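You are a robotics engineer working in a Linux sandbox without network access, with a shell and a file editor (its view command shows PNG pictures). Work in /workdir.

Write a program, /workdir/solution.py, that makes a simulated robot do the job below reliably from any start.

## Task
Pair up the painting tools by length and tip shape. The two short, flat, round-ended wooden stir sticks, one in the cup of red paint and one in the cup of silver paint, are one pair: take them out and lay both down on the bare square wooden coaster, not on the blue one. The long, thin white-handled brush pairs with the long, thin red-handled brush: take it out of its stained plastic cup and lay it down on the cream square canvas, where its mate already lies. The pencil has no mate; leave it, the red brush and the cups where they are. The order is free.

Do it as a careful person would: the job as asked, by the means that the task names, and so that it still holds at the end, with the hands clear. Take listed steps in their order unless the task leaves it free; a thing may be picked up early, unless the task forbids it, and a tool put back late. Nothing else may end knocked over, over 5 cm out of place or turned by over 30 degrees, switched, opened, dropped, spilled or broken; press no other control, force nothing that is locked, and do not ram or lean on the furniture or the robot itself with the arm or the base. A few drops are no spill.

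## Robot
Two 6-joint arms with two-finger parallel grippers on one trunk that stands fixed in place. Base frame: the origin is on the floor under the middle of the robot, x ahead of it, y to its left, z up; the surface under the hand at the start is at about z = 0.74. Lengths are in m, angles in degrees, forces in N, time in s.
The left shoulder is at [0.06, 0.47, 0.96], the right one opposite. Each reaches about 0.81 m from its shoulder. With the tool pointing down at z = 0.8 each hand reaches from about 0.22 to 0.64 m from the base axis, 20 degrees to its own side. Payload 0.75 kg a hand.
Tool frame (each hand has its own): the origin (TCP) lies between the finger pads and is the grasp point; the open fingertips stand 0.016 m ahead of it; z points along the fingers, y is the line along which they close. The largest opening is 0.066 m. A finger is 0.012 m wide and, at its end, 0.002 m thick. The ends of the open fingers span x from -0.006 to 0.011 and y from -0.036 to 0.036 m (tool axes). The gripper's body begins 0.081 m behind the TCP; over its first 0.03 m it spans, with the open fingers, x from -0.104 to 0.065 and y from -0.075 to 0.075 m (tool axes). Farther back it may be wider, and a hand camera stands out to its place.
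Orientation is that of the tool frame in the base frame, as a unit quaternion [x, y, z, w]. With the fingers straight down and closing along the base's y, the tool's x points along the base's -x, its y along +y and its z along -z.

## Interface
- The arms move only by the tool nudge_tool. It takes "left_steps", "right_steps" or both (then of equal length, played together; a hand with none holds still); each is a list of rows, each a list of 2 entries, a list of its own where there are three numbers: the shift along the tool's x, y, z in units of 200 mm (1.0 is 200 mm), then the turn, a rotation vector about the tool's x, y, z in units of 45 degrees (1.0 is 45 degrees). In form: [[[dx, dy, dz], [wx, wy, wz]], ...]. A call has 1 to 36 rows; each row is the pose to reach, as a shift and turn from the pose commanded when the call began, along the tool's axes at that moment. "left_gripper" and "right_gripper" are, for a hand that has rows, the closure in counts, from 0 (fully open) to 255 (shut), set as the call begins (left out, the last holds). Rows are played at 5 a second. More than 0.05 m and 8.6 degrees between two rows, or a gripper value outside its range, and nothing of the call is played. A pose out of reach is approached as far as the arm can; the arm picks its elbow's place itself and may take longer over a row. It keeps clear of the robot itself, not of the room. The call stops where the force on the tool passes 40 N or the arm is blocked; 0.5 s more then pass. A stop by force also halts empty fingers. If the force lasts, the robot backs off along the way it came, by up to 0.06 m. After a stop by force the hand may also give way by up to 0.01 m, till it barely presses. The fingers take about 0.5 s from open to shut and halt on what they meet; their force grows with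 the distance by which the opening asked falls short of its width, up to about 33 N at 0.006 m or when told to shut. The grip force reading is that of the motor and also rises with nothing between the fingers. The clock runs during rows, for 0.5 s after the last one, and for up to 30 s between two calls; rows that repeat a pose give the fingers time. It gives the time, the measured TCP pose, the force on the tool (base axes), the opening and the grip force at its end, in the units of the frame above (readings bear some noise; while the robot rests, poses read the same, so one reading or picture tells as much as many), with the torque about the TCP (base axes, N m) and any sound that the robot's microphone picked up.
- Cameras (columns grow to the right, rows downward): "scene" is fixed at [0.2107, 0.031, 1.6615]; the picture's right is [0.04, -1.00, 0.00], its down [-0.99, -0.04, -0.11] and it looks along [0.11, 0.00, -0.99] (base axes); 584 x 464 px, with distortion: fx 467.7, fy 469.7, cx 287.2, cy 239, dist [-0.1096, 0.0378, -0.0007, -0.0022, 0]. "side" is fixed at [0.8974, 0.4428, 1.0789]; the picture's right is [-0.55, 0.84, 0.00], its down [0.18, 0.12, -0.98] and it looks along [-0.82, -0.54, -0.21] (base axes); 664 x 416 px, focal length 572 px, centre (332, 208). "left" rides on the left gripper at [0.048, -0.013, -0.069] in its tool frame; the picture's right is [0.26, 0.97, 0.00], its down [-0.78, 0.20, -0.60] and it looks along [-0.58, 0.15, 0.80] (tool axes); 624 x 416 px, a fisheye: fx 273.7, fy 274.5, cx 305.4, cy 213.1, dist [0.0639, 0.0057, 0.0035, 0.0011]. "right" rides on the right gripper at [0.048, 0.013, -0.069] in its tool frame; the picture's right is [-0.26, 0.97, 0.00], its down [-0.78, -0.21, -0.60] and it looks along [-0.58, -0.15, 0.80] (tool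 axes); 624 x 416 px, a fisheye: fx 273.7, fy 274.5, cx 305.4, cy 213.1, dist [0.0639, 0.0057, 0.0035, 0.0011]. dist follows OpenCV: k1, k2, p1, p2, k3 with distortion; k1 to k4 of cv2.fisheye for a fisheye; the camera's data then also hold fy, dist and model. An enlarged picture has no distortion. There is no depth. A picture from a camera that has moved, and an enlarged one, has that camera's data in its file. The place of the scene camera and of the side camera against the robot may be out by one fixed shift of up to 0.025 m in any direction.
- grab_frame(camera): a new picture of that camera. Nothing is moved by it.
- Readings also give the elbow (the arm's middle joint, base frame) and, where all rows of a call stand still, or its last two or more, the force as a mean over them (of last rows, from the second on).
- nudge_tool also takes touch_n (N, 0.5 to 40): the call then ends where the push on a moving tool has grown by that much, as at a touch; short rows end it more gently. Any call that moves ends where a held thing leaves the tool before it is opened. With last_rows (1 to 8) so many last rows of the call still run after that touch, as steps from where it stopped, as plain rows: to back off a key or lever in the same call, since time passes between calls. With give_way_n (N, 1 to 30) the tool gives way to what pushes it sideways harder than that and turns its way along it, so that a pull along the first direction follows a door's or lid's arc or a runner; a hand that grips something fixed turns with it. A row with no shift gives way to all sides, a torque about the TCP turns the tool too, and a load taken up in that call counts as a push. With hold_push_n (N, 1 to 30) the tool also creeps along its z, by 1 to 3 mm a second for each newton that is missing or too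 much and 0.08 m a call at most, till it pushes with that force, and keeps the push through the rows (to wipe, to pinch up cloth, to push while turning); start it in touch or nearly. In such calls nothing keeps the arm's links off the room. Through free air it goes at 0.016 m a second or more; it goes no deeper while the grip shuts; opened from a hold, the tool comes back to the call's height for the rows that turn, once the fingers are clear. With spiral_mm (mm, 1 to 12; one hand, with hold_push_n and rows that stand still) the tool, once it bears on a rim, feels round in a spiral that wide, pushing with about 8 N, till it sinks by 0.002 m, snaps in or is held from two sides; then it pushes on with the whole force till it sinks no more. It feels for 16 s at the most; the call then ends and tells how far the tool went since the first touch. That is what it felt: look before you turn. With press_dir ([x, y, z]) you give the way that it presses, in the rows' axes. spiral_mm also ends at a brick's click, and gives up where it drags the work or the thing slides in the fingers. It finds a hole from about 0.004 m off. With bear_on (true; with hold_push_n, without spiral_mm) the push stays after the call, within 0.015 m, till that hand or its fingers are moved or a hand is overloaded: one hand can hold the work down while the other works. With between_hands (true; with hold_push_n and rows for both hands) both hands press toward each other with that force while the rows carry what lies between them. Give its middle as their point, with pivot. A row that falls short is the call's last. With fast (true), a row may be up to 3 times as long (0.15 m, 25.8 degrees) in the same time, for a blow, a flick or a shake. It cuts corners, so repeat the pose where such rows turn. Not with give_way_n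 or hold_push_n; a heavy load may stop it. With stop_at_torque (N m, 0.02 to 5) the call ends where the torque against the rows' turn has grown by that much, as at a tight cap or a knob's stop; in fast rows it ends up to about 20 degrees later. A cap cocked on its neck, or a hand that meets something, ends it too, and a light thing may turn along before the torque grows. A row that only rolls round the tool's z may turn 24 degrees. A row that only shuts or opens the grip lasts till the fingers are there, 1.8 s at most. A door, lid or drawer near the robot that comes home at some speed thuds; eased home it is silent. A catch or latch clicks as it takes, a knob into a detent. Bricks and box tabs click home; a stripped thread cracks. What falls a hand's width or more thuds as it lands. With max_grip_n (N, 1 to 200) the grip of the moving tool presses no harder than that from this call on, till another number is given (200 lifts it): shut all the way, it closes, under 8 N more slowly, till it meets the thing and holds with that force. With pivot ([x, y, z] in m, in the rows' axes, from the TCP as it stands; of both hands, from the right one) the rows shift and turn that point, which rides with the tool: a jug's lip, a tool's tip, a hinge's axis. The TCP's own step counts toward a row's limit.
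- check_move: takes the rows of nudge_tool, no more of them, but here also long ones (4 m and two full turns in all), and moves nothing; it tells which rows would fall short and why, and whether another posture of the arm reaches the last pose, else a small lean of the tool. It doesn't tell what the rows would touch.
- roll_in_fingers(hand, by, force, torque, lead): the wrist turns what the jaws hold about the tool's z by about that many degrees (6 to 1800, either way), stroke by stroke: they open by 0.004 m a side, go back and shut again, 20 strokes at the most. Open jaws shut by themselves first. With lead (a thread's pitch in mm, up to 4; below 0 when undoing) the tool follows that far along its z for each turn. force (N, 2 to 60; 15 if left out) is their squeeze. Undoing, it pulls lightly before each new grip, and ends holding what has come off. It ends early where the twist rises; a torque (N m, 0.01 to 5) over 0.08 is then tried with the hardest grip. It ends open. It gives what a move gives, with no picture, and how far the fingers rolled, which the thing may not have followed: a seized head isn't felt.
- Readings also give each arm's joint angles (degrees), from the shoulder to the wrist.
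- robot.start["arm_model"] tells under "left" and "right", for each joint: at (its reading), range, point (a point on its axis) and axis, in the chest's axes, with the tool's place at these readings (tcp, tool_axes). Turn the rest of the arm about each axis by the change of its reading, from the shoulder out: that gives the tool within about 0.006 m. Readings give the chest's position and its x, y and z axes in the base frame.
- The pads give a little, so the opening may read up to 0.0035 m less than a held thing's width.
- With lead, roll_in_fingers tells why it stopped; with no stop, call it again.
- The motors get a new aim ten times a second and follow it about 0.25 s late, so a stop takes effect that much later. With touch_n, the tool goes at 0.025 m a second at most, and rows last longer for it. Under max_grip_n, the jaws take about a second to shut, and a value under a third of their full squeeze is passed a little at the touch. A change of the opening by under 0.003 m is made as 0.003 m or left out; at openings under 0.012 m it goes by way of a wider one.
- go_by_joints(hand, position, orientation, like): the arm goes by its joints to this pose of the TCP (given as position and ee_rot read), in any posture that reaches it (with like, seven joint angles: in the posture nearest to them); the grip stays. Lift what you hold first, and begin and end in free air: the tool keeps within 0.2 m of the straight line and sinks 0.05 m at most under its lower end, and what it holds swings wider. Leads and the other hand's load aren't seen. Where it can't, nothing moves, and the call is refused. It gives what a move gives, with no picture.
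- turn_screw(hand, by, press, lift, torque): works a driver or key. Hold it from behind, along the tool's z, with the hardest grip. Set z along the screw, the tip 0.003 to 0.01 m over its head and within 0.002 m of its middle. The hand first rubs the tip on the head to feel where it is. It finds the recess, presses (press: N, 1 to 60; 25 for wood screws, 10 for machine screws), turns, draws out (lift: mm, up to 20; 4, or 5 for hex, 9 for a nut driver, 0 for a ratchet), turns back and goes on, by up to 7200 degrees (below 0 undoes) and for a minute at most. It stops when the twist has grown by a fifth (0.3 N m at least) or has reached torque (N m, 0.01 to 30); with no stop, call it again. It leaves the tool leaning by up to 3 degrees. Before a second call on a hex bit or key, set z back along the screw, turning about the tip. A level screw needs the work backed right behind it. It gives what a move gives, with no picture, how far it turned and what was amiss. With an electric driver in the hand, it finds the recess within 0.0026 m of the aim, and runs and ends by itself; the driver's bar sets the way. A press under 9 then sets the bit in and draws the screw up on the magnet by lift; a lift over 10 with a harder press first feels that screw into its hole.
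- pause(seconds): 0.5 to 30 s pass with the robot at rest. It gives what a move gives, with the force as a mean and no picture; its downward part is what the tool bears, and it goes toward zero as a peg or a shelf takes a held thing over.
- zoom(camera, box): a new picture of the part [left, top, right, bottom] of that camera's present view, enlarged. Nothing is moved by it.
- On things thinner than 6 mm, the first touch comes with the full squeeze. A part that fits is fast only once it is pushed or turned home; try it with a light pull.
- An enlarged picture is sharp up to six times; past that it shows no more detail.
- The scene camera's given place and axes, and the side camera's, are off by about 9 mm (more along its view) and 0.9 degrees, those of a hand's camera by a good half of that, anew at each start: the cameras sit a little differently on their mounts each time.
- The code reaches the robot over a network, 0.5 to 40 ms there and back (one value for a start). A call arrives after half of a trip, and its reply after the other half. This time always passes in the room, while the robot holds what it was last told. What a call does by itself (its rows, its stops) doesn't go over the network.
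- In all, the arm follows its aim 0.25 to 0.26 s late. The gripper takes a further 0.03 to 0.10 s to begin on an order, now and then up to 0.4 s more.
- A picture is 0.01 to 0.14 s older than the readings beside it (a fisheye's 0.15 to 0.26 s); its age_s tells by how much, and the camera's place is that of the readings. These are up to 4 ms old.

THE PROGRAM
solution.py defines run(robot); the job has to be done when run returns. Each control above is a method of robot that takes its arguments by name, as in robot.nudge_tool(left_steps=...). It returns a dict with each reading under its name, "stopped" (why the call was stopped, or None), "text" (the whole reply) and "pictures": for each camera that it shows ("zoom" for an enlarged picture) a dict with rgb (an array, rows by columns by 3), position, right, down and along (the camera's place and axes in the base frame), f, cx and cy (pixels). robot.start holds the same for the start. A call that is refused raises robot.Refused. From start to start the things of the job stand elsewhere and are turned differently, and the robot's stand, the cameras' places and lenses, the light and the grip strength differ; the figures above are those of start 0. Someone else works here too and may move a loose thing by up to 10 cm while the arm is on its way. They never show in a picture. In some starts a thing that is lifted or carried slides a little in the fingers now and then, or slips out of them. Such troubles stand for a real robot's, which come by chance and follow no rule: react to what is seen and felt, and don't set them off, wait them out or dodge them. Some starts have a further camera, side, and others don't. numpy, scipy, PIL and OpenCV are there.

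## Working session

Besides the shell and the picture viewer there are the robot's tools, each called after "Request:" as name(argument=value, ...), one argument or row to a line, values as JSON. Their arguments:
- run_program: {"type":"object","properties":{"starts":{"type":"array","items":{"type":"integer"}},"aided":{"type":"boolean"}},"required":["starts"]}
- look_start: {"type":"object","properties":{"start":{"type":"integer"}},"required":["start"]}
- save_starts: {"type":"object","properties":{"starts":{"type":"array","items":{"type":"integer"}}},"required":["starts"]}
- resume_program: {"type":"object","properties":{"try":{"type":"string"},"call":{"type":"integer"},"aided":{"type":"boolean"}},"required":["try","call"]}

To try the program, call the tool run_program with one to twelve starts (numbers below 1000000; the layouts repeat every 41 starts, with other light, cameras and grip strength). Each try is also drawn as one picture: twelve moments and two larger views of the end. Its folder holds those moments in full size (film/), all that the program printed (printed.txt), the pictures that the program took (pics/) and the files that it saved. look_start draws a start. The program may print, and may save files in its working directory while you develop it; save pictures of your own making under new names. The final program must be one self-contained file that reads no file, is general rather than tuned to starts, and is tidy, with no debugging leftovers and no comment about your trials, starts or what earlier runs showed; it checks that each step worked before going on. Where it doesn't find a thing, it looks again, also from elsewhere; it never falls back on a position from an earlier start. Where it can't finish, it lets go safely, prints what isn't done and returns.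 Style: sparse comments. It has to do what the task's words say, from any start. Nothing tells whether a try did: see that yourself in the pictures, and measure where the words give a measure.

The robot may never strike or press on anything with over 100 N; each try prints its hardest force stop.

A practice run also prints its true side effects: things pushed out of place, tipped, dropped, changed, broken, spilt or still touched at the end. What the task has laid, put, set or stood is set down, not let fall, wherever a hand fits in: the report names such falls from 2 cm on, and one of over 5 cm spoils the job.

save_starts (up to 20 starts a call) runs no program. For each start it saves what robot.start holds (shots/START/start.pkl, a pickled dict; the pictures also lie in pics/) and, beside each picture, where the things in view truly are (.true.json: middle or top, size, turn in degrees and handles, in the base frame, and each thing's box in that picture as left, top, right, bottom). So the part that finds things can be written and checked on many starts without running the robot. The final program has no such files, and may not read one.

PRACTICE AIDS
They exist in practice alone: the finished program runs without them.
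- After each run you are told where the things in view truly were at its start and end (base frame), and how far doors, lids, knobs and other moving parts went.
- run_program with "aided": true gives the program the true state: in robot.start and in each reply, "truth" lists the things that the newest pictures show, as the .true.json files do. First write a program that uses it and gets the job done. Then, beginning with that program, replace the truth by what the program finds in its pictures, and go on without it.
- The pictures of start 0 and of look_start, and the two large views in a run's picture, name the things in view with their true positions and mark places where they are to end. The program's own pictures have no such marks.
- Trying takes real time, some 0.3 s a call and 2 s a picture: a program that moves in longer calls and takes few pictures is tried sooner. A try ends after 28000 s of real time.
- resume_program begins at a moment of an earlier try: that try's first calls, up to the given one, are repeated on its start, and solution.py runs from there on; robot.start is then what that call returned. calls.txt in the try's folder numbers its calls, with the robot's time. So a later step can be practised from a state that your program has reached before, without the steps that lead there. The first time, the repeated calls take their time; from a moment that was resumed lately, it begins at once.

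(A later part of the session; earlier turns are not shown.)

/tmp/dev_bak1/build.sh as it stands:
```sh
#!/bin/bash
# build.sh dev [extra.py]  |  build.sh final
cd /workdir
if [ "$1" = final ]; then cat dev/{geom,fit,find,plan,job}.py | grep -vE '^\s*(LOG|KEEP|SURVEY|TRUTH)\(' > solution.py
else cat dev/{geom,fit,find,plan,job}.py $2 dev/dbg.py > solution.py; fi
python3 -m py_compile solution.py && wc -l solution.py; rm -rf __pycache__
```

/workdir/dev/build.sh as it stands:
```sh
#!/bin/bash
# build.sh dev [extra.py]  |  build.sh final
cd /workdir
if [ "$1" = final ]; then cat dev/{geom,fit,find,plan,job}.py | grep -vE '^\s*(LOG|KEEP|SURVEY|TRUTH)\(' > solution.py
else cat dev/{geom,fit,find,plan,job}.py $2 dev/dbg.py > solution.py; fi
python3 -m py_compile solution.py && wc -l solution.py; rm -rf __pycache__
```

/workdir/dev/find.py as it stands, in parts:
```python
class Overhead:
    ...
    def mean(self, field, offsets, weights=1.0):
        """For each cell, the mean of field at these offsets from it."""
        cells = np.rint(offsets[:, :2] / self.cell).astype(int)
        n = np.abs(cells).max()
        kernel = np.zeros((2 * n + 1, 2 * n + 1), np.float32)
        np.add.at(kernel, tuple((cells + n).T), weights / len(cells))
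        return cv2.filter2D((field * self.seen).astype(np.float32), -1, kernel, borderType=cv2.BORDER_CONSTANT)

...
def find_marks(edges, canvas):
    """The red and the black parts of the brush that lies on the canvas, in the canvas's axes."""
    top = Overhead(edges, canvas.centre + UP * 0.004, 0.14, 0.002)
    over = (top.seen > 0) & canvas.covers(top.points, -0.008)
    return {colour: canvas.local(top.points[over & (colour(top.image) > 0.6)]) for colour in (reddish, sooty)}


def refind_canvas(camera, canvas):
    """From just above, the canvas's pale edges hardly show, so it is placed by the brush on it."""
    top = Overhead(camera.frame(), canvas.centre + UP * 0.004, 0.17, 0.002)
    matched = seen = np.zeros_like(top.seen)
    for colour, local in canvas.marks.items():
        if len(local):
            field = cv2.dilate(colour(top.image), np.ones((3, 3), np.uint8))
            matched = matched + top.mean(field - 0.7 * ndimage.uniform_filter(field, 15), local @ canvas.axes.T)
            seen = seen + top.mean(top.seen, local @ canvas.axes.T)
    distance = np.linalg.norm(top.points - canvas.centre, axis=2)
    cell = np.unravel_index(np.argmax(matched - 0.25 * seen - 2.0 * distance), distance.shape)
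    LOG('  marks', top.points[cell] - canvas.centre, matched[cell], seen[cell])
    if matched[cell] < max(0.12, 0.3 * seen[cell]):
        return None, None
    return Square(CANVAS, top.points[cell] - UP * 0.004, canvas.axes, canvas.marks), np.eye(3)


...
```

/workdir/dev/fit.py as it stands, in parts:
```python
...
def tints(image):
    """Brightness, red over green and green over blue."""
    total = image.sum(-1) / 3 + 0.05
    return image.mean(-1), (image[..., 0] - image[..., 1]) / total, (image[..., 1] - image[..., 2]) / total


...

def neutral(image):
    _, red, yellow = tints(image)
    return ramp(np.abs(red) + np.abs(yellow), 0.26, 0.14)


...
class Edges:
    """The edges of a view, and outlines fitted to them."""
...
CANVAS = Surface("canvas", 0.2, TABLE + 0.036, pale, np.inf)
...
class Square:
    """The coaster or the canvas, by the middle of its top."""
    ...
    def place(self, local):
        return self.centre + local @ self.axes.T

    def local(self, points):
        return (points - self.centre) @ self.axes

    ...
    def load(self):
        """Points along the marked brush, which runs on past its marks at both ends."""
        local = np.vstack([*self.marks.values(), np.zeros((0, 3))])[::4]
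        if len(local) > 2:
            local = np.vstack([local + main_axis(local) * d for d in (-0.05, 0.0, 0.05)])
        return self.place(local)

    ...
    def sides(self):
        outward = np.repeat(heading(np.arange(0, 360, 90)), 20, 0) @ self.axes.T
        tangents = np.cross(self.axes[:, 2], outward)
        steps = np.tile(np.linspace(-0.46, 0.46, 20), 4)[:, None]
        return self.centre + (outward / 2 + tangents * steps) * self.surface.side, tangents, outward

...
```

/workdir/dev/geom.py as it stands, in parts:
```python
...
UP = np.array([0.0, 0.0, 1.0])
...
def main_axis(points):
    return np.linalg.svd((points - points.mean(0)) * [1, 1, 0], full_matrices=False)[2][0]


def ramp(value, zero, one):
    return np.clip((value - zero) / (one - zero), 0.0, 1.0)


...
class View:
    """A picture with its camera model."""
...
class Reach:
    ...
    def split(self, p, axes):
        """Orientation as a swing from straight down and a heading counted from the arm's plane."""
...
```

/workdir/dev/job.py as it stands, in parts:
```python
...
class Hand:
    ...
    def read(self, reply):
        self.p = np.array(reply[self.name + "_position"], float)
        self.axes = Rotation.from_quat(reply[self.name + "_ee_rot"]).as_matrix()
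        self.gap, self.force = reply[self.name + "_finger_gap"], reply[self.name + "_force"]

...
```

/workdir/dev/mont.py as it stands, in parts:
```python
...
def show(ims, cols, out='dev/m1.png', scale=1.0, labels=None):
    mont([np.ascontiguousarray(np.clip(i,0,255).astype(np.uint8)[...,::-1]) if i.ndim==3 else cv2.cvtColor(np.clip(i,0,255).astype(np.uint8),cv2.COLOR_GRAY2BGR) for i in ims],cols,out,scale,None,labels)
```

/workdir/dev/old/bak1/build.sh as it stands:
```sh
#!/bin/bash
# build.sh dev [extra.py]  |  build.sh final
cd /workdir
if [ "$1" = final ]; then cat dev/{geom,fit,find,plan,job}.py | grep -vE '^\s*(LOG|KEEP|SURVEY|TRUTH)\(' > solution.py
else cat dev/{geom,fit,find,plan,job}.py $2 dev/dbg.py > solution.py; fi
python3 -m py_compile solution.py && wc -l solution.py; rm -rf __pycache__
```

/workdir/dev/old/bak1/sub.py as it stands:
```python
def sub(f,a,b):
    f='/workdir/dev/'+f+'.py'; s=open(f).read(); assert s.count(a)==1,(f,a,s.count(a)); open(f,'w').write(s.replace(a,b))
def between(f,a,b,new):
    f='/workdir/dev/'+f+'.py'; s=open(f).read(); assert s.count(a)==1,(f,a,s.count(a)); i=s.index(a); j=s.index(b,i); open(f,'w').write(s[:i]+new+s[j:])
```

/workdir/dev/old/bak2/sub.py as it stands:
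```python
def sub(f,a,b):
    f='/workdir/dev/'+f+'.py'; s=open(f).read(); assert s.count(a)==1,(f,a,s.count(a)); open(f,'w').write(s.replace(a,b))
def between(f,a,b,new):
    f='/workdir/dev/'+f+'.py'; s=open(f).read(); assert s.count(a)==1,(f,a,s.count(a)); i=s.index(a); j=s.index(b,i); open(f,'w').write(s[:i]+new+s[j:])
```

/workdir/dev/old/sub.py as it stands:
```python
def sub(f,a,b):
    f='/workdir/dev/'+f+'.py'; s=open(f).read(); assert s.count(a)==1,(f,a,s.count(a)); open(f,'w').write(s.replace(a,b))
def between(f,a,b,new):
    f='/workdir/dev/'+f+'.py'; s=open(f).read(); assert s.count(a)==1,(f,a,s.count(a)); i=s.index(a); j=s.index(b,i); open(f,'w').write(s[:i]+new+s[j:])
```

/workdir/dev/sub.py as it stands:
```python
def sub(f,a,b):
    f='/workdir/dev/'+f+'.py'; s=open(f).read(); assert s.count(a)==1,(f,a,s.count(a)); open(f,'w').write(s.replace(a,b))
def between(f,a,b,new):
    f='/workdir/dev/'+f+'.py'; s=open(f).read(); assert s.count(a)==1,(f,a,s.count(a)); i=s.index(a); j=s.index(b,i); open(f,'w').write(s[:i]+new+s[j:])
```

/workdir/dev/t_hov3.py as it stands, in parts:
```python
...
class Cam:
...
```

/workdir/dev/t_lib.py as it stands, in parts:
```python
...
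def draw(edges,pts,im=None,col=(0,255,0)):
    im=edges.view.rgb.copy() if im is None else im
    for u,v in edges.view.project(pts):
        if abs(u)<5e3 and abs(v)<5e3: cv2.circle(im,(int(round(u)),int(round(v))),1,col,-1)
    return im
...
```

View /workdir/dev/m1.png

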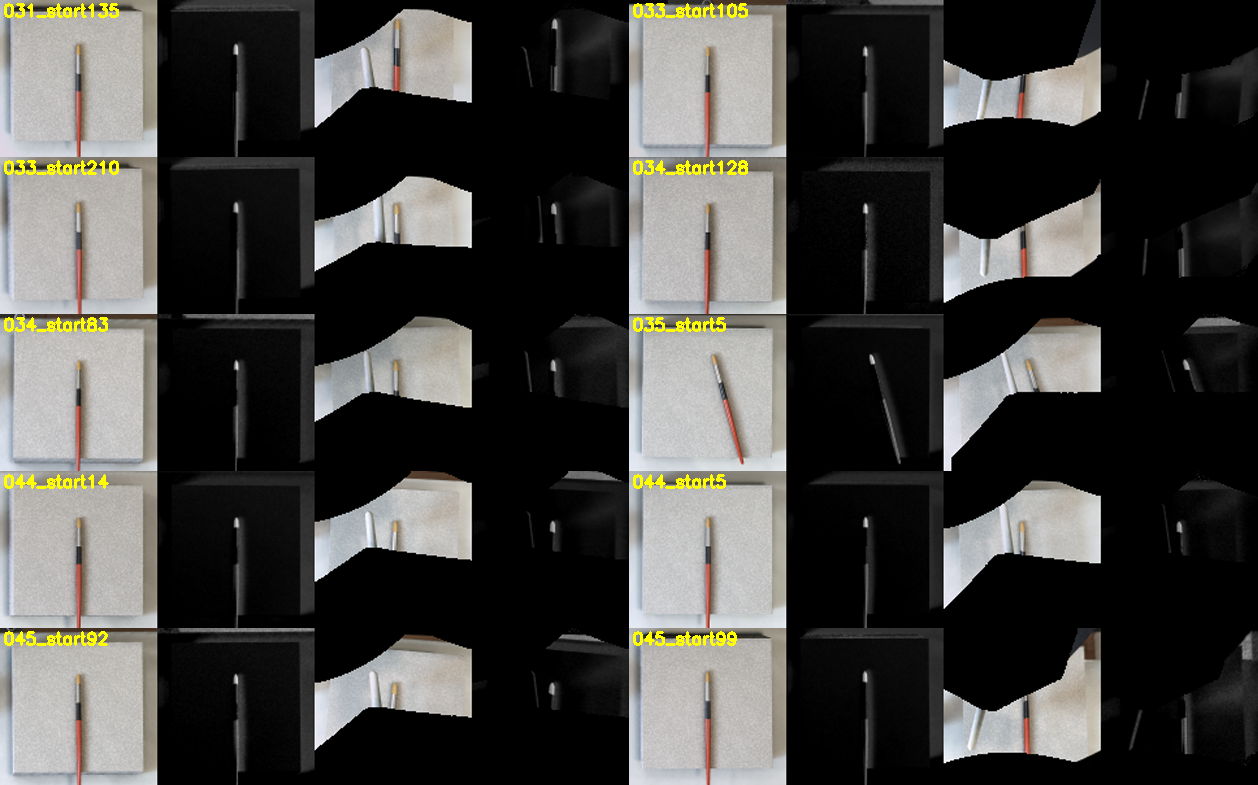

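```bash
cd /workdir && python3 - <<'E'
exec(open('dev/sub.py').read())
sub('fit','''def neutral(image):''','''def golden(image):
    _, red, yellow = tints(image)
    return ramp(yellow - 0.3 * red, 0.1, 0.2)


def neutral(image):''')
sub('find','''"""The red and the black parts of the brush that lies on the canvas, in the canvas's axes."""''','''"""The handle, band and bristles of the brush that lies on the canvas, in the canvas's axes."""''')
sub('find','''    return {colour: canvas.local(top.points[over & (colour(top.image) > 0.6)]) for colour in (reddish, sooty)}''',
'''    return {colour: canvas.local(top.points[over & (colour(top.image) > 0.6)]) for colour in (reddish, sooty, golden)}''')
E
cat > dev/t_gold3.py <<'E'
exec(open('dev/t_hov3.py').read().split("if __name__")[0])
C=pickle.load(open('dev/canvas_cases.pkl','rb'))
ims=[];lab=[]
out=[]
def LOG(*a):
    if a[0]=='  marks': out.append(a)
for c in C:
    v=View.__new__(View); v.__dict__.update(c['view']); v.rgb=v.rgb.astype(np.float32)
    e=Edges(v); marks=find_marks(e,Square(CANVAS,c['fc'],c['axes']))
    sq=Square(CANVAS,c['centre'],c['axes'],marks); cam=Cam(c['k'])
    new,_=refind_canvas(cam,sq); n=None if new is None else (new.centre-sq.centre)[:2]*1e3
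    g=marks[golden]
    flag=n is None or c['old'] is None or np.linalg.norm(n-c['old'][:2])>5
    if flag or len(sys.argv)>1: print(c['d'],'old',c['old'],'new',n,'m %.2f s %.2f'%out[-1][2:4],[len(m) for m in marks.values()],(np.ptp(g,axis=0)*1e3).round() if len(g) else None)
    if flag:
        im=cam.e.view.rgb.copy()
        if new is not None: im=draw(cam.e,np.vstack([new.sides()[0]]+[new.place(m[::4]) for m in new.marks.values()]),im)
        ims.append(im[:330,100:600]); lab.append(c['d'])
print(np.sort([o[2] for o in out]).round(2)[:12], np.sort([o[2]/max(o[3],1e-3) for o in out]).round(2)[:12])
show(ims[:16],4,scale=0.7,labels=lab)
E
python3 dev/t_gold3.py
```

```text
031_start135 old [2. 6. 0.] new [-40.   6.] m 1.92 s 2.58 [118, 55, 23] [16.  4.  0.]
033_start111 old [-12. -30.   0.] new [12.  0.] m 0.85 s 1.07 [120, 58, 21] [14.  4.  0.]
033_start217 old [ -6. -20.   0.] new [-14. -22.] m 0.96 s 2.03 [110, 41, 22] [16.  4.  0.]
034_start102 old [ 4. -6.  0.] new [4. 0.] m 1.22 s 1.58 [130, 43, 24] [14.  6.  0.]
034_start103 old None new [12.  4.] m 0.85 s 1.17 [129, 66, 20] [14.  4.  0.]
034_start103 old None new [10.  2.] m 0.75 s 0.96 [114, 161, 26] [64. 41.  0.]
034_start189 old [66. 16.  0.] new [-8.  8.] m 0.52 s 1.04 [142, 52, 22] [14.  4.  0.]
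034_start189 old [-18.   6.   0.] new [6. 6.] m 0.80 s 1.05 [144, 53, 24] [56.  4.  0.]
035_start10 old [-24.   0.   0.] new [ 0. -2.] m 0.91 s 1.35 [139, 164, 23] [14.  6.  0.]
043_start14 old [-14. -30.   0.] new [8. 4.] m 0.95 s 1.25 [133, 61, 26] [14.  6.  0.]
043_start2 old [-20.  10.   0.] new [-2.  8.] m 0.94 s 1.28 [109, 53, 26] [14.  6.  0.]
043_start82 old [-6. 12.  0.] new [ 4. 10.] m 1.84 s 2.69 [104, 45, 27] [16.  6.  0.]
044_start14 old [-18. -28.   0.] new [6. 2.] m 0.88 s 1.15 [133, 61, 26] [14.  6.  0.]
044_start19 old [-12. -26.   0.] new [8. 4.] m 0.95 s 1.26 [114, 43, 21] [14.  4.  0.]
044_start21 old None new [8. 0.] m 0.87 s 1.19 [124, 100, 24] [14.  6.  0.]
044_start21 old None new [ 8. -2.] m 0.75 s 1.06 [125, 289, 29] [70. 38.  0.]
045_start92 old [-12. -22.   0.] new [12.  2.] m 0.87 s 1.22 [139, 69, 20] [14.  4.  0.]
[0.52 0.7  0.74 0.75 0.75 0.8  0.8  0.85 0.85 0.85 0.86 0.87] [0.47 0.5  0.57 0.6  0.6  0.62 0.63 0.63 0.68 0.68 0.68 0.68]
```

View /workdir/dev/m1.png

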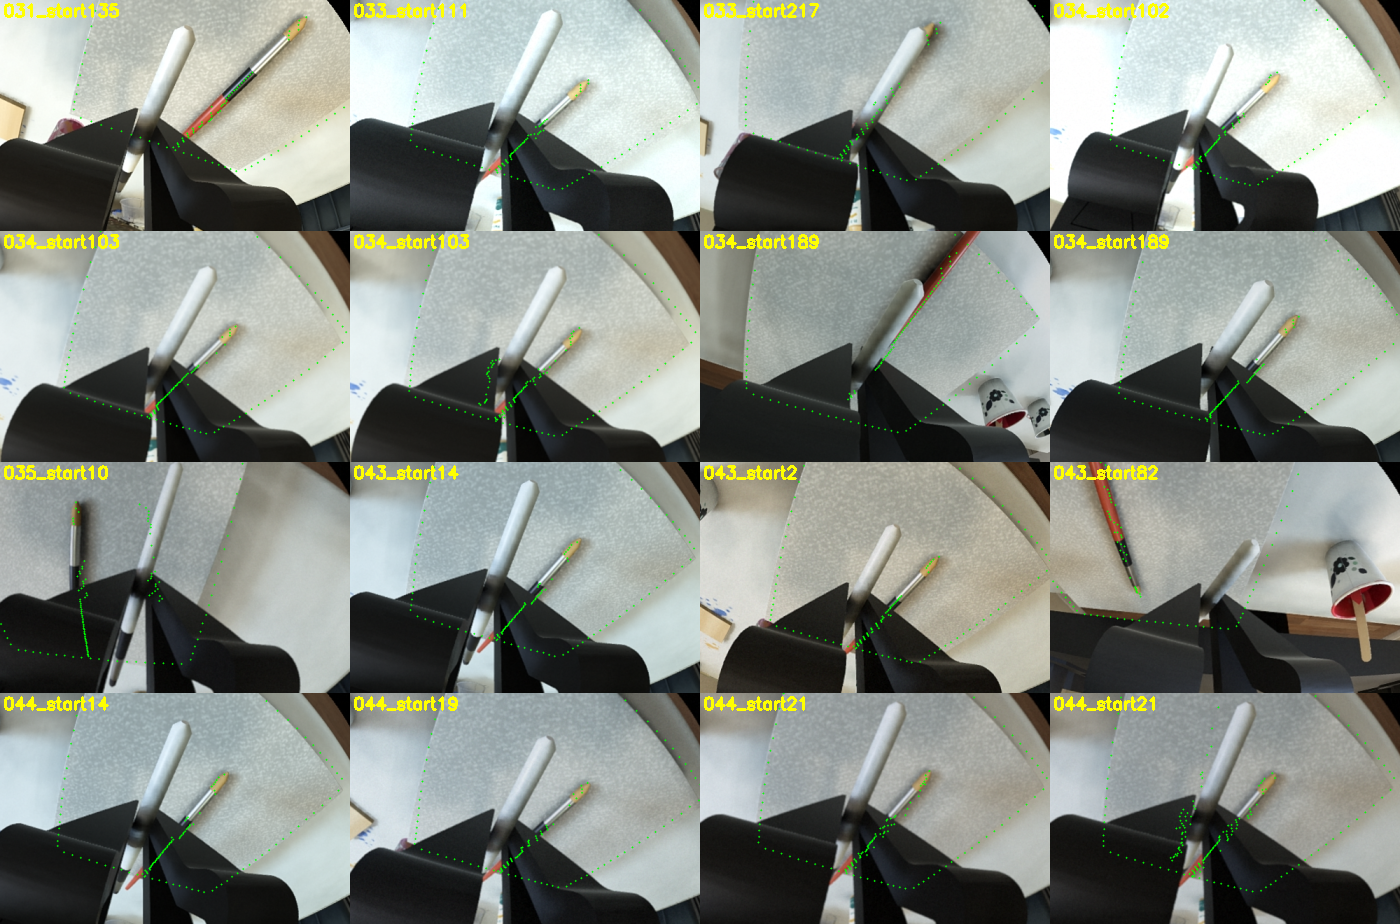

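```bash
cd /workdir && cat > dev/t_gold4.py <<'E'
exec(open('dev/t_hov3.py').read().split("if __name__")[0])
C=pickle.load(open('dev/canvas_cases.pkl','rb'))
ims=[];lab=[]
for c in C:
    v=View.__new__(View); v.__dict__.update(c['view']); v.rgb=v.rgb.astype(np.float32)
    e=Edges(v); sq=Square(CANVAS,c['fc'],c['axes']); marks=find_marks(e,sq)
    allm=np.vstack(list(marks.values())); ax=main_axis(marks[reddish]); off=np.abs((allm-marks[reddish].mean(0))@np.cross(UP,ax))
    if (off>0.012).sum()>3:
        print(c['d'],[len(m) for m in marks.values()],(off>0.012).sum())
        ims.append(draw(e,sq.place(allm))); lab.append(c['d'])
show(ims[:9],3,scale=0.7,labels=lab)
E
python3 dev/t_gold4.py
```

```text
034_start103 [114, 161, 26] 85
035_start10 [139, 164, 23] 107
044_start21 [125, 289, 29] 173
```

View /workdir/dev/m1.png

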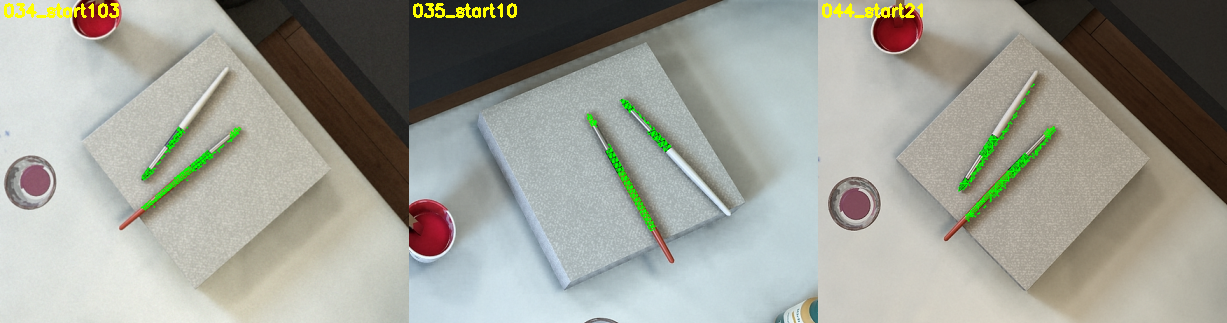

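```bash
cd /workdir && python3 - <<'E'
exec(open('dev/sub.py').read())
sub('find','if matched[cell] < max(0.12, 0.3 * seen[cell]):','if matched[cell] < max(0.3, 0.35 * seen[cell]):')
sub('fit','for d in (-0.05, 0.0, 0.05)])','for d in (-0.035, 0.0, 0.035)])')
E
cat > dev/t_land.py <<'E'
import glob,re,sys
import numpy as np
nums=lambda l:[float(x) for x in re.findall(r'-?\d+\.?\d*(?:e-?\d+)?',l)]
R=[]
for d in sorted(sum([glob.glob('runs/'+p+'*') for p in sys.argv[1:]],[])):
    try: L=open(d+'/log.txt').read().split('\n')
    except: continue
    last={}
    for l in L:
        for k in ('wooden coaster','silver stir stick','red stir stick','canvas','white brush'):
            if l.startswith('SEEN '+k): last[k]=nums(l)[:4]
    if len(last)<5: continue
    def loc(s,c):
        a=np.radians(c[3]); v=np.array(s[:2])-c[:2]; return np.array([v@[np.cos(a),np.sin(a)],v@[-np.sin(a),np.cos(a)]])*1e3
    c=last['wooden coaster']; s=last['silver stir stick']; r=last['red stir stick']
    sp=lambda s:np.array(s[:2])+np.linspace(-.057,.057,40)[:,None]*[np.cos(np.radians(s[3])),np.sin(np.radians(s[3]))]
    gap=np.linalg.norm(sp(s)[:,None]-sp(r),axis=2).min()*1e3
    R.append((d[5:],np.abs(loc(s,c)).max(),np.abs(loc(r,c)).max(),gap,np.abs(loc(last['white brush'],last['canvas'])).max()))
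A=np.array([r[1:] for r in R])
print(len(R),'median',np.median(A,0).round(),'max',A.max(0).round(),'min',A.min(0).round())
for r in R:
    if max(r[1:3])>22 or r[3]<12 or r[4]>50: print(r[0],np.round(r[1:]))
E
python3 dev/t_land.py 03[1-4] 037 04
```

```text
65 median [13. 13. 22. 41.] max [203. 218.  32.  74.] min [ 7.  4.  1. 26.]
031_start137 [203. 218.   1.  54.]
032_start148 [15.  8. 11. 43.]
032_start87 [14. 23. 18. 41.]
033_start111 [16.  6. 23. 67.]
034_start174 [ 9. 23. 22. 42.]
040_start82 [ 8. 29. 20. 41.]
043_start14 [ 9. 19.  8. 74.]
044_start14 [13.  8. 20. 66.]
044_start19 [11. 18. 19. 69.]
045_start92 [ 9. 25. 22. 60.]
045_start96 [ 8. 13. 11. 47.]
045_start98 [ 8. 24. 20. 37.]
046_start92 [ 7. 18. 14. 63.]
046_start98 [14.  8. 12. 38.]
```

```bash
cd /workdir && dev/build.sh dev && awk 'length>120' dev/{geom,fit,find,plan,job}.py | grep -vE '^\s*(LOG|KEEP|SURVEY|TRUTH)\(' | wc -l
```

```text
1772 solution.py
0
```

Request:
run_program(
  starts=[123,178,142,133,152,164,135,144],
)

```text
start 123: the program ran to its end; ended at 156 s after 101 calls; force stops 0; side effects: none; picture: runs/050_start123/film.png
truly, at the start (base frame, m): red stir stick middle [0.296, -0.011, 0.791], turned -45.0 degrees; square coaster middle [0.452, -0.058, 0.743], turned -103.0 degrees; silver stir stick middle [0.333, -0.177, 0.791], turned 11.0 degrees; art brush middle [0.504, 0.108, 0.814], turned 110.0 degrees; stretched canvas middle [0.31, 0.2, 0.758], turned -90.0 degrees; silver paint cup middle [0.33, -0.16, 0.768], turned -90.0 degrees; red paint cup middle [0.31, 0.0, 0.768], turned -30.0 degrees; pencil middle [0.3, -0.25, 0.744], turned -90.0 degrees; craft brush middle [0.348, 0.2, 0.78], turned -90.0 degrees; sponge middle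 [0.495, -0.275, 0.756]; stained cup middle [0.48, 0.1, 0.771], turned -90.0 degrees; gold paint flip lid middle [0.532, 0.296, 0.836], turned to -0.0 degrees (shut 0.0, open 150.0); gold paint cap middle [0.532, 0.296, 0.824], turned -1.0 degrees; sanding block middle [0.595, -0.275, 0.755], turned -86.0 degrees; gold paint bottle middle [0.532, 0.296, 0.784], turned -1.0 degrees; pearl paint flip lid middle [0.557, 0.352, 0.836], turned to -0.0 degrees (shut 0.0, open 150.0)
truly, at the end (base frame, m): red stir stick middle [0.445, -0.062, 0.747], turned -162.0 degrees; square coaster middle [0.456, -0.053, 0.743], turned -103.0 degrees; silver stir stick middle [0.467, -0.052, 0.747], turned 8.0 degrees; art brush middle [0.308, 0.159, 0.78], turned 83.0 degrees; stretched canvas middle [0.31, 0.2, 0.758], turned -90.0 degrees; black paint flip lid middle [0.455, -0.785, 0.836], turned to -0.0 degrees (shut 0.0, open 150.0); black paint cap middle [0.455, -0.785, 0.824], turned -115.0 degrees; white paint flip lid middle [0.501, -0.75, 0.836], turned to -0.0 degrees (shut 0.0, open 150.0); kitchen scale tare button middle [0.458, -0.49, 0.759], slid to -0.0 (shut 0.0, open 0.002); white paint cap middle [0.501, -0.75, 0.824], turned -101.0 degrees; blue paint flip lid middle [0.547, -0.715, 0.836], turned to -0.0 degrees (shut 0.0, open 150.0); blue paint cap middle [0.547, -0.715, 0.824], turned -87.0 degrees; black paint bottle middle [0.455, -0.785, 0.784], turned -115.0 degrees; round blank middle [0.505, -0.605, 0.743], turned -90.0 degrees; white paint bottle middle [0.501, -0.75, 0.784], turned -101.0 degrees; blue paint bottle middle [0.547, -0.715, 0.784], turned -87.0 degrees
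truly, parts that move: gold paint flip lid turns from 0 (shut) to 150 (open) degrees: -0 at the start, -0 to -0 on the way, -0 at the end; pearl paint flip lid turns from 0 (shut) to 150 (open) degrees: -0 at the start, -0 to -0 on the way, -0 at the end; black paint flip lid turns from 0 (shut) to 150 (open) degrees: -0 at the start, -0 to -0 on the way, -0 at the end; kitchen scale tare button slides from 0 (shut) to 2 (open) mm: -0 at the start, -0 to -0 on the way, -0 at the end; white paint flip lid turns from 0 (shut) to 150 (open) degrees: -0 at the start, -0 to -0 on the way, -0 at the end; blue paint flip lid turns from 0 (shut) to 150 (open) degrees: -0 at the start, -0 to -0 on the way, -0 at the end

start 178: the program ran to its end; ended at 146 s after 97 calls; force stops 0; side effects: none; picture: runs/050_start178/film.png
truly, at the start (base frame, m): red stir stick middle [0.346, 0.039, 0.791], turned -45.0 degrees; square coaster middle [0.571, -0.049, 0.743], turned 42.0 degrees; silver stir stick middle [0.383, -0.127, 0.791], turned 11.0 degrees; art brush middle [0.554, 0.158, 0.814], turned 110.0 degrees; stretched canvas middle [0.36, 0.25, 0.758], turned -90.0 degrees; silver paint cup middle [0.38, -0.11, 0.768], turned -90.0 degrees; craft brush middle [0.397, 0.25, 0.78], turned -90.0 degrees; pencil middle [0.35, -0.2, 0.744], turned -90.0 degrees; red paint cup middle [0.36, 0.05, 0.768], turned -30.0 degrees; stained cup middle [0.53, 0.15, 0.771], turned -90.0 degrees; gold paint flip lid middle [0.582, 0.346, 0.836], turned to -0.0 degrees (shut 0.0, open 150.0); gold paint cap middle [0.582, 0.346, 0.824], turned -1.0 degrees; sponge middle [0.545, -0.225, 0.756]
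truly, at the end (base frame, m): red stir stick middle [0.576, -0.036, 0.747], turned -113.0 degrees; square coaster middle [0.566, -0.054, 0.743], turned 43.0 degrees; silver stir stick middle [0.569, -0.068, 0.747], turned -93.0 degrees; art brush middle [0.371, 0.211, 0.78], turned -77.0 degrees; stretched canvas middle [0.36, 0.25, 0.758], turned -90.0 degrees; black paint flip lid middle [0.505, -0.735, 0.836], turned to -0.0 degrees (shut 0.0, open 150.0); black paint cap middle [0.505, -0.735, 0.824], turned -115.0 degrees; white paint flip lid middle [0.551, -0.7, 0.836], turned to -0.0 degrees (shut 0.0, open 150.0); white paint cap middle [0.551, -0.7, 0.824], turned -101.0 degrees; black paint bottle middle [0.505, -0.735, 0.784], turned -115.0 degrees; blue paint flip lid middle [0.597, -0.665, 0.836], turned to -0.0 degrees (shut 0.0, open 150.0); kitchen scale tare button middle [0.508, -0.44, 0.759], slid to -0.0 (shut 0.0, open 0.002); blue paint cap middle [0.597, -0.665, 0.824], turned -87.0 degrees; white paint bottle middle [0.551, -0.7, 0.784], turned -101.0 degrees; round blank middle [0.555, -0.555, 0.743], turned -90.0 degrees; blue paint bottle middle [0.597, -0.665, 0.784], turned -87.0 degrees
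truly, parts that move: gold paint flip lid turns from 0 (shut) to 150 (open) degrees: -0 at the start, -0 to -0 on the way, -0 at the end; kitchen scale tare button slides from 0 (shut) to 2 (open) mm: -0 at the start, -0 to -0 on the way, -0 at the end; pearl paint flip lid turns from 0 (shut) to 150 (open) degrees: -0 at the start, -0 to -0 on the way, -0 at the end; blue paint flip lid turns from 0 (shut) to 150 (open) degrees: -0 at the start, -0 to -0 on the way, -0 at the end; black paint flip lid turns from 0 (shut) to 150 (open) degrees: -0 at the start, -0 to -0 on the way, -0 at the end; white paint flip lid turns from 0 (shut) to 150 (open) degrees: -0 at the start, -0 to -0 on the way, -0 at the end

start 142: the program ran to its end; ended at 147 s after 103 calls; force stops 0; side effects: none; picture: runs/050_start142/film.png
truly, at the start (base frame, m): red stir stick middle [0.296, 0.089, 0.791], turned -45.0 degrees; square coaster middle [0.466, 0.076, 0.743], turned 148.0 degrees; silver stir stick middle [0.333, -0.077, 0.791], turned 11.0 degrees; art brush middle [0.504, 0.208, 0.814], turned 110.0 degrees; stretched canvas middle [0.31, 0.3, 0.758], turned -90.0 degrees; silver paint cup middle [0.33, -0.06, 0.768], turned -90.0 degrees; red paint cup middle [0.31, 0.1, 0.768], turned -30.0 degrees; pencil middle [0.3, -0.15, 0.744], turned -90.0 degrees; gold paint flip lid middle [0.532, 0.396, 0.836], turned to -0.0 degrees (shut 0.0, open 150.0); craft brush middle [0.348, 0.3, 0.78], turned -90.0 degrees; gold paint cap middle [0.532, 0.396, 0.824], turned -1.0 degrees; pearl paint flip lid middle [0.557, 0.452, 0.836], turned to -0.0 degrees (shut 0.0, open 150.0); sponge middle [0.495, -0.175, 0.756]; pearl paint cap middle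 [0.557, 0.452, 0.824], turned -5.0 degrees; gold paint bottle middle [0.532, 0.396, 0.784], turned -1.0 degrees; pearl paint bottle middle [0.557, 0.452, 0.784], turned -5.0 degrees
truly, at the end (base frame, m): red stir stick middle [0.466, 0.075, 0.747], turned -69.0 degrees; square coaster middle [0.464, 0.082, 0.743], turned 147.0 degrees; silver stir stick middle [0.459, 0.095, 0.747], turned -67.0 degrees; art brush middle [0.323, 0.254, 0.78], turned -76.0 degrees; stretched canvas middle [0.31, 0.303, 0.758], turned -90.0 degrees; black paint flip lid middle [0.455, -0.685, 0.836], turned to -0.0 degrees (shut 0.0, open 150.0); black paint cap middle [0.455, -0.685, 0.824], turned -115.0 degrees; white paint flip lid middle [0.501, -0.65, 0.836], turned to -0.0 degrees (shut 0.0, open 150.0); white paint cap middle [0.501, -0.65, 0.824], turned -101.0 degrees; black paint bottle middle [0.455, -0.685, 0.784], turned -115.0 degrees; blue paint flip lid middle [0.547, -0.615, 0.836], turned to -0.0 degrees (shut 0.0, open 150.0); blue paint cap middle [0.547, -0.615, 0.824], turned -87.0 degrees; white paint bottle middle [0.501, -0.65, 0.784], turned -101.0 degrees; pearl paint flip lid middle [0.557, 0.452, 0.836], turned to -0.0 degrees (shut 0.0, open 150.0); gold paint flip lid middle [0.532, 0.396, 0.836], turned to -0.0 degrees (shut 0.0, open 150.0); pearl paint cap middle [0.557, 0.452, 0.824], turned -5.0 degrees
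truly, parts that move: gold paint flip lid turns from 0 (shut) to 150 (open) degrees: -0 at the start, -0 to -0 on the way, -0 at the end; pearl paint flip lid turns from 0 (shut) to 150 (open) degrees: -0 at the start, -0 to -0 on the way, -0 at the end; black paint flip lid turns from 0 (shut) to 150 (open) degrees: -0 at the start, -0 to -0 on the way, -0 at the end; white paint flip lid turns from 0 (shut) to 150 (open) degrees: -0 at the start, -0 to -0 on the way, -0 at the end; blue paint flip lid turns from 0 (shut) to 150 (open) degrees: -0 at the start, -0 to -0 on the way, -0 at the end; kitchen scale tare button slides from 0 (shut) to 2 (open) mm: -0 at the start, -0 to -0 on the way, -0 at the end

start 133: the program ran to its end; ended at 148 s after 105 calls; force stops 0; side effects: none; picture: runs/050_start133/film.png
truly, at the start (base frame, m): red stir stick middle [0.296, 0.039, 0.791], turned -45.0 degrees; square coaster middle [0.496, -0.013, 0.743], turned -126.0 degrees; silver stir stick middle [0.333, -0.127, 0.791], turned 11.0 degrees; art brush middle [0.504, 0.158, 0.814], turned 110.0 degrees; stretched canvas middle [0.31, 0.25, 0.758], turned -90.0 degrees; silver paint cup middle [0.33, -0.11, 0.768], turned -90.0 degrees; pencil middle [0.3, -0.2, 0.744], turned -90.0 degrees; red paint cup middle [0.31, 0.05, 0.768], turned -30.0 degrees; sponge middle [0.495, -0.225, 0.756]; craft brush middle [0.347, 0.25, 0.78], turned -90.0 degrees; gold paint flip lid middle [0.532, 0.346, 0.836], turned to -0.0 degrees (shut 0.0, open 150.0); gold paint cap middle [0.532, 0.346, 0.824], turned -1.0 degrees; stained cup middle [0.48, 0.15, 0.771], turned -90.0 degrees; sanding block middle [0.595, -0.225, 0.755], turned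 -86.0 degrees; pearl paint flip lid middle [0.557, 0.402, 0.836], turned to -0.0 degrees (shut 0.0, open 150.0); gold paint bottle middle [0.532, 0.346, 0.784], turned -1.0 degrees
truly, at the end (base frame, m): red stir stick middle [0.493, -0.005, 0.747], turned -101.0 degrees; square coaster middle [0.494, -0.02, 0.743], turned -126.0 degrees; silver stir stick middle [0.499, -0.03, 0.747], turned -94.0 degrees; art brush middle [0.324, 0.222, 0.78], turned -77.0 degrees; stretched canvas middle [0.31, 0.251, 0.758], turned -90.0 degrees; black paint flip lid middle [0.455, -0.735, 0.836], turned to -0.0 degrees (shut 0.0, open 150.0); black paint cap middle [0.455, -0.735, 0.824], turned -115.0 degrees; white paint flip lid middle [0.501, -0.7, 0.836], turned to -0.0 degrees (shut 0.0, open 150.0); white paint cap middle [0.501, -0.7, 0.824], turned -101.0 degrees; blue paint flip lid middle [0.547, -0.665, 0.836], turned to -0.0 degrees (shut 0.0, open 150.0); black paint bottle middle [0.455, -0.735, 0.784], turned -115.0 degrees; blue paint cap middle [0.547, -0.665, 0.824], turned -87.0 degrees; kitchen scale tare button middle [0.458, -0.44, 0.759], slid to -0.0 (shut 0.0, open 0.002); white paint bottle middle [0.501, -0.7, 0.784], turned -101.0 degrees; round blank middle [0.505, -0.555, 0.743], turned -90.0 degrees; blue paint bottle middle [0.547, -0.665, 0.784], turned -87.0 degrees
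truly, parts that move: gold paint flip lid turns from 0 (shut) to 150 (open) degrees: -0 at the start, -0 to -0 on the way, -0 at the end; pearl paint flip lid turns from 0 (shut) to 150 (open) degrees: -0 at the start, -0 to -0 on the way, -0 at the end; black paint flip lid turns from 0 (shut) to 150 (open) degrees: -0 at the start, -0 to -0 on the way, -0 at the end; white paint flip lid turns from 0 (shut) to 150 (open) degrees: -0 at the start, -0 to -0 on the way, -0 at the end; blue paint flip lid turns from 0 (shut) to 150 (open) degrees: -0 at the start, -0 to -0 on the way, -0 at the end; kitchen scale tare button slides from 0 (shut) to 2 (open) mm: -0 at the start, -0 to -0 on the way, -0 at the end

start 152: the program ran to its end; ended at 152 s after 105 calls; force stops 0; side effects: none; picture: runs/050_start152/film.png
truly, at the start (base frame, m): red stir stick middle [0.296, 0.089, 0.791], turned -45.0 degrees; square coaster middle [0.459, -0.012, 0.743], turned 174.0 degrees; silver stir stick middle [0.333, -0.077, 0.791], turned 11.0 degrees; art brush middle [0.504, 0.208, 0.814], turned 110.0 degrees; stretched canvas middle [0.31, 0.3, 0.758], turned -90.0 degrees; silver paint cup middle [0.33, -0.06, 0.768], turned -90.0 degrees; red paint cup middle [0.31, 0.1, 0.768], turned -30.0 degrees; pencil middle [0.3, -0.15, 0.744], turned -90.0 degrees; sponge middle [0.495, -0.175, 0.756]; gold paint flip lid middle [0.532, 0.396, 0.836], turned to -0.0 degrees (shut 0.0, open 150.0); craft brush middle [0.347, 0.3, 0.78], turned -90.0 degrees; gold paint cap middle [0.532, 0.396, 0.824], turned -1.0 degrees; pearl paint flip lid middle [0.557, 0.452, 0.836], turned to -0.0 degrees (shut 0.0, open 150.0); pearl paint cap middle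 [0.557, 0.452, 0.824], turned -5.0 degrees; stained cup middle [0.48, 0.2, 0.771], turned -90.0 degrees; gold paint bottle middle [0.532, 0.396, 0.784], turned -1.0 degrees
truly, at the end (base frame, m): red stir stick middle [0.47, -0.005, 0.747], turned -162.0 degrees; square coaster middle [0.455, -0.005, 0.743], turned 174.0 degrees; silver stir stick middle [0.445, 0.002, 0.747], turned -161.0 degrees; art brush middle [0.318, 0.272, 0.78], turned -77.0 degrees; stretched canvas middle [0.31, 0.301, 0.758], turned -90.0 degrees; black paint flip lid middle [0.455, -0.685, 0.836], turned to -0.0 degrees (shut 0.0, open 150.0); black paint cap middle [0.455, -0.685, 0.824], turned -115.0 degrees; white paint flip lid middle [0.501, -0.65, 0.836], turned to -0.0 degrees (shut 0.0, open 150.0); white paint cap middle [0.501, -0.65, 0.824], turned -101.0 degrees; black paint bottle middle [0.455, -0.685, 0.784], turned -115.0 degrees; blue paint flip lid middle [0.547, -0.615, 0.836], turned to -0.0 degrees (shut 0.0, open 150.0); blue paint cap middle [0.547, -0.615, 0.824], turned -87.0 degrees; white paint bottle middle [0.501, -0.65, 0.784], turned -101.0 degrees; pearl paint flip lid middle [0.557, 0.452, 0.836], turned to -0.0 degrees (shut 0.0, open 150.0); gold paint flip lid middle [0.532, 0.396, 0.836], turned to -0.0 degrees (shut 0.0, open 150.0); pearl paint cap middle [0.557, 0.452, 0.824], turned -5.0 degrees
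truly, parts that move: gold paint flip lid turns from 0 (shut) to 150 (open) degrees: -0 at the start, -0 to -0 on the way, -0 at the end; pearl paint flip lid turns from 0 (shut) to 150 (open) degrees: -0 at the start, -0 to -0 on the way, -0 at the end; black paint flip lid turns from 0 (shut) to 150 (open) degrees: -0 at the start, -0 to -0 on the way, -0 at the end; kitchen scale tare button slides from 0 (shut) to 2 (open) mm: -0 at the start, -0 to -0 on the way, -0 at the end; white paint flip lid turns from 0 (shut) to 150 (open) degrees: -0 at the start, -0 to -0 on the way, -0 at the end; blue paint flip lid turns from 0 (shut) to 150 (open) degrees: -0 at the start, -0 to -0 on the way, -0 at the end

start 164: the program ran to its end; ended at 155 s after 109 calls; force stops 0; side effects: none; picture: runs/050_start164/film.png
truly, at the start (base frame, m): red stir stick middle [0.296, -0.011, 0.791], turned -45.0 degrees; square coaster middle [0.452, -0.058, 0.743], turned -103.0 degrees; silver stir stick middle [0.333, -0.177, 0.791], turned 11.0 degrees; art brush middle [0.504, 0.108, 0.814], turned 110.0 degrees; stretched canvas middle [0.31, 0.2, 0.758], turned -90.0 degrees; silver paint cup middle [0.33, -0.16, 0.768], turned -90.0 degrees; red paint cup middle [0.31, 0.0, 0.768], turned -30.0 degrees; pencil middle [0.3, -0.25, 0.744], turned -90.0 degrees; craft brush middle [0.347, 0.2, 0.78], turned -90.0 degrees; sponge middle [0.495, -0.275, 0.756]; gold paint flip lid middle [0.532, 0.296, 0.836], turned to -0.0 degrees (shut 0.0, open 150.0); gold paint cap middle [0.532, 0.296, 0.824], turned -1.0 degrees; stained cup middle [0.48, 0.1, 0.771], turned -90.0 degrees; pearl paint flip lid middle [0.557, 0.352, 0.836], turned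 to -0.0 degrees (shut 0.0, open 150.0); gold paint bottle middle [0.532, 0.296, 0.784], turned -1.0 degrees; pearl paint cap middle [0.557, 0.352, 0.824], turned -5.0 degrees
truly, at the end (base frame, m): red stir stick middle [0.443, -0.049, 0.747], turned -161.0 degrees; square coaster middle [0.456, -0.052, 0.743], turned -103.0 degrees; silver stir stick middle [0.464, -0.049, 0.747], turned 11.0 degrees; art brush middle [0.322, 0.164, 0.78], turned -78.0 degrees; stretched canvas middle [0.31, 0.199, 0.758], turned -90.0 degrees; black paint flip lid middle [0.455, -0.785, 0.836], turned to -0.0 degrees (shut 0.0, open 150.0); black paint cap middle [0.455, -0.785, 0.824], turned -115.0 degrees; kitchen scale tare button middle [0.458, -0.49, 0.759], slid to -0.0 (shut 0.0, open 0.002); white paint flip lid middle [0.501, -0.75, 0.836], turned to -0.0 degrees (shut 0.0, open 150.0); white paint cap middle [0.501, -0.75, 0.824], turned -101.0 degrees; blue paint flip lid middle [0.547, -0.715, 0.836], turned to -0.0 degrees (shut 0.0, open 150.0); blue paint cap middle [0.547, -0.715, 0.824], turned -87.0 degrees; black paint bottle middle [0.455, -0.785, 0.784], turned -115.0 degrees; round blank middle [0.505, -0.605, 0.743], turned -90.0 degrees; white paint bottle middle [0.501, -0.75, 0.784], turned -101.0 degrees; blue paint bottle middle [0.547, -0.715, 0.784], turned -87.0 degrees
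truly, parts that move: gold paint flip lid turns from 0 (shut) to 150 (open) degrees: -0 at the start, -0 to -0 on the way, -0 at the end; pearl paint flip lid turns from 0 (shut) to 150 (open) degrees: -0 at the start, -0 to -0 on the way, -0 at the end; black paint flip lid turns from 0 (shut) to 150 (open) degrees: -0 at the start, -0 to -0 on the way, -0 at the end; kitchen scale tare button slides from 0 (shut) to 2 (open) mm: -0 at the start, -0 to -0 on the way, -0 at the end; white paint flip lid turns from 0 (shut) to 150 (open) degrees: -0 at the start, -0 to -0 on the way, -0 at the end; blue paint flip lid turns from 0 (shut) to 150 (open) degrees: -0 at the start, -0 to -0 on the way, -0 at the end

start 135: the program ran to its end; ended at 145 s after 104 calls; force stops 0; side effects: none; picture: runs/050_start135/film.png
truly, at the start (base frame, m): red stir stick middle [0.296, 0.039, 0.791], turned -45.0 degrees; square coaster middle [0.499, 0.035, 0.743], turned 167.0 degrees; silver stir stick middle [0.333, -0.127, 0.791], turned 11.0 degrees; art brush middle [0.504, 0.158, 0.814], turned 110.0 degrees; stretched canvas middle [0.31, 0.25, 0.758], turned -90.0 degrees; craft brush middle [0.348, 0.25, 0.78], turned -90.0 degrees; silver paint cup middle [0.33, -0.11, 0.768], turned -90.0 degrees; gold paint flip lid middle [0.532, 0.346, 0.836], turned to -0.0 degrees (shut 0.0, open 150.0); gold paint cap middle [0.532, 0.346, 0.824], turned -1.0 degrees; pencil middle [0.3, -0.2, 0.744], turned -90.0 degrees; stained cup middle [0.48, 0.15, 0.771], turned -90.0 degrees; red paint cup middle [0.31, 0.05, 0.768], turned -30.0 degrees; pearl paint flip lid middle [0.557, 0.402, 0.836], turned to -0.0 degrees (shut 0.0, open 150.0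); gold paint bottle middle [0.532, 0.346, 0.784], turned -1.0 degrees; sponge middle [0.495, -0.225, 0.756]; pearl paint cap middle [0.557, 0.402, 0.824], turned -5.0 degrees
truly, at the end (base frame, m): red stir stick middle [0.492, 0.044, 0.747], turned -81.0 degrees; square coaster middle [0.496, 0.035, 0.743], turned 167.0 degrees; silver stir stick middle [0.502, 0.019, 0.747], turned -68.0 degrees; art brush middle [0.32, 0.212, 0.78], turned -79.0 degrees; stretched canvas middle [0.31, 0.25, 0.758], turned -90.0 degrees; black paint flip lid middle [0.455, -0.735, 0.836], turned to -0.0 degrees (shut 0.0, open 150.0); black paint cap middle [0.455, -0.735, 0.824], turned -115.0 degrees; white paint flip lid middle [0.501, -0.7, 0.836], turned to -0.0 degrees (shut 0.0, open 150.0); white paint cap middle [0.501, -0.7, 0.824], turned -101.0 degrees; blue paint flip lid middle [0.547, -0.665, 0.836], turned to -0.0 degrees (shut 0.0, open 150.0); black paint bottle middle [0.455, -0.735, 0.784], turned -115.0 degrees; blue paint cap middle [0.547, -0.665, 0.824], turned -87.0 degrees; kitchen scale tare button middle [0.458, -0.44, 0.759], slid to -0.0 (shut 0.0, open 0.002); white paint bottle middle [0.501, -0.7, 0.784], turned -101.0 degrees; round blank middle [0.505, -0.555, 0.743], turned -90.0 degrees; blue paint bottle middle [0.547, -0.665, 0.784], turned -87.0 degrees
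truly, parts that move: gold paint flip lid turns from 0 (shut) to 150 (open) degrees: -0 at the start, -0 to -0 on the way, -0 at the end; pearl paint flip lid turns from 0 (shut) to 150 (open) degrees: -0 at the start, -0 to -0 on the way, -0 at the end; black paint flip lid turns from 0 (shut) to 150 (open) degrees: -0 at the start, -0 to -0 on the way, -0 at the end; white paint flip lid turns from 0 (shut) to 150 (open) degrees: -0 at the start, -0 to -0 on the way, -0 at the end; kitchen scale tare button slides from 0 (shut) to 2 (open) mm: -0 at the start, -0 to -0 on the way, -0 at the end; blue paint flip lid turns from 0 (shut) to 150 (open) degrees: -0 at the start, -0 to -0 on the way, -0 at the end

start 144: the program ran to its end; ended at 148 s after 94 calls; force stops 0; side effects: none; picture: runs/050_start144/film.png
truly, at the start (base frame, m): red stir stick middle [0.346, 0.089, 0.791], turned -45.0 degrees; square coaster middle [0.537, -0.028, 0.743], turned -140.0 degrees; silver stir stick middle [0.383, -0.077, 0.791], turned 11.0 degrees; art brush middle [0.554, 0.208, 0.814], turned 110.0 degrees; stretched canvas middle [0.36, 0.3, 0.758], turned -90.0 degrees; silver paint cup middle [0.38, -0.06, 0.768], turned -90.0 degrees; red paint cup middle [0.36, 0.1, 0.768], turned -30.0 degrees; pencil middle [0.35, -0.15, 0.744], turned -90.0 degrees; craft brush middle [0.398, 0.3, 0.78], turned -90.0 degrees; sponge middle [0.545, -0.175, 0.756]; stained cup middle [0.53, 0.2, 0.771], turned -90.0 degrees; gold paint flip lid middle [0.582, 0.396, 0.836], turned to -0.0 degrees (shut 0.0, open 150.0); gold paint cap middle [0.582, 0.396, 0.824], turned -1.0 degrees; gold paint bottle middle [0.582, 0.396, 0.784], turned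 -1.0 degrees; sanding block middle [0.645, -0.175, 0.755], turned -86.0 degrees; pearl paint flip lid middle [0.607, 0.452, 0.836], turned to -0.0 degrees (shut 0.0, open 150.0)
truly, at the end (base frame, m): red stir stick middle [0.548, -0.007, 0.747], turned -145.0 degrees; square coaster middle [0.538, -0.022, 0.743], turned -140.0 degrees; silver stir stick middle [0.532, -0.031, 0.747], turned -147.0 degrees; art brush middle [0.358, 0.252, 0.78], turned -87.0 degrees; stretched canvas middle [0.36, 0.297, 0.758], turned -89.0 degrees; black paint flip lid middle [0.505, -0.685, 0.836], turned to -0.0 degrees (shut 0.0, open 150.0); black paint cap middle [0.505, -0.685, 0.824], turned -115.0 degrees; white paint flip lid middle [0.551, -0.65, 0.836], turned to -0.0 degrees (shut 0.0, open 150.0); white paint cap middle [0.551, -0.65, 0.824], turned -101.0 degrees; black paint bottle middle [0.505, -0.685, 0.784], turned -115.0 degrees; blue paint flip lid middle [0.597, -0.615, 0.836], turned to -0.0 degrees (shut 0.0, open 150.0); white paint bottle middle [0.551, -0.65, 0.784], turned -101.0 degrees; blue paint cap middle [0.597, -0.615, 0.824], turned -87.0 degrees; craft brush middle [0.398, 0.298, 0.78], turned -90.0 degrees; gold paint flip lid middle [0.582, 0.396, 0.836], turned to -0.0 degrees (shut 0.0, open 150.0); kitchen scale tare button middle [0.508, -0.39, 0.759], slid to -0.0 (shut 0.0, open 0.002)
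truly, parts that move: gold paint flip lid turns from 0 (shut) to 150 (open) degrees: -0 at the start, -0 to -0 on the way, -0 at the end; pearl paint flip lid turns from 0 (shut) to 150 (open) degrees: -0 at the start, -0 to -0 on the way, -0 at the end; black paint flip lid turns from 0 (shut) to 150 (open) degrees: -0 at the start, -0 to -0 on the way, -0 at the end; blue paint flip lid turns from 0 (shut) to 150 (open) degrees: -0 at the start, -0 to -0 on the way, -0 at the end; kitchen scale tare button slides from 0 (shut) to 2 (open) mm: -0 at the start, -0 to -0 on the way, -0 at the end; white paint flip lid turns from 0 (shut) to 150 (open) degrees: -0 at the start, -0 to -0 on the way, -0 at the end
```

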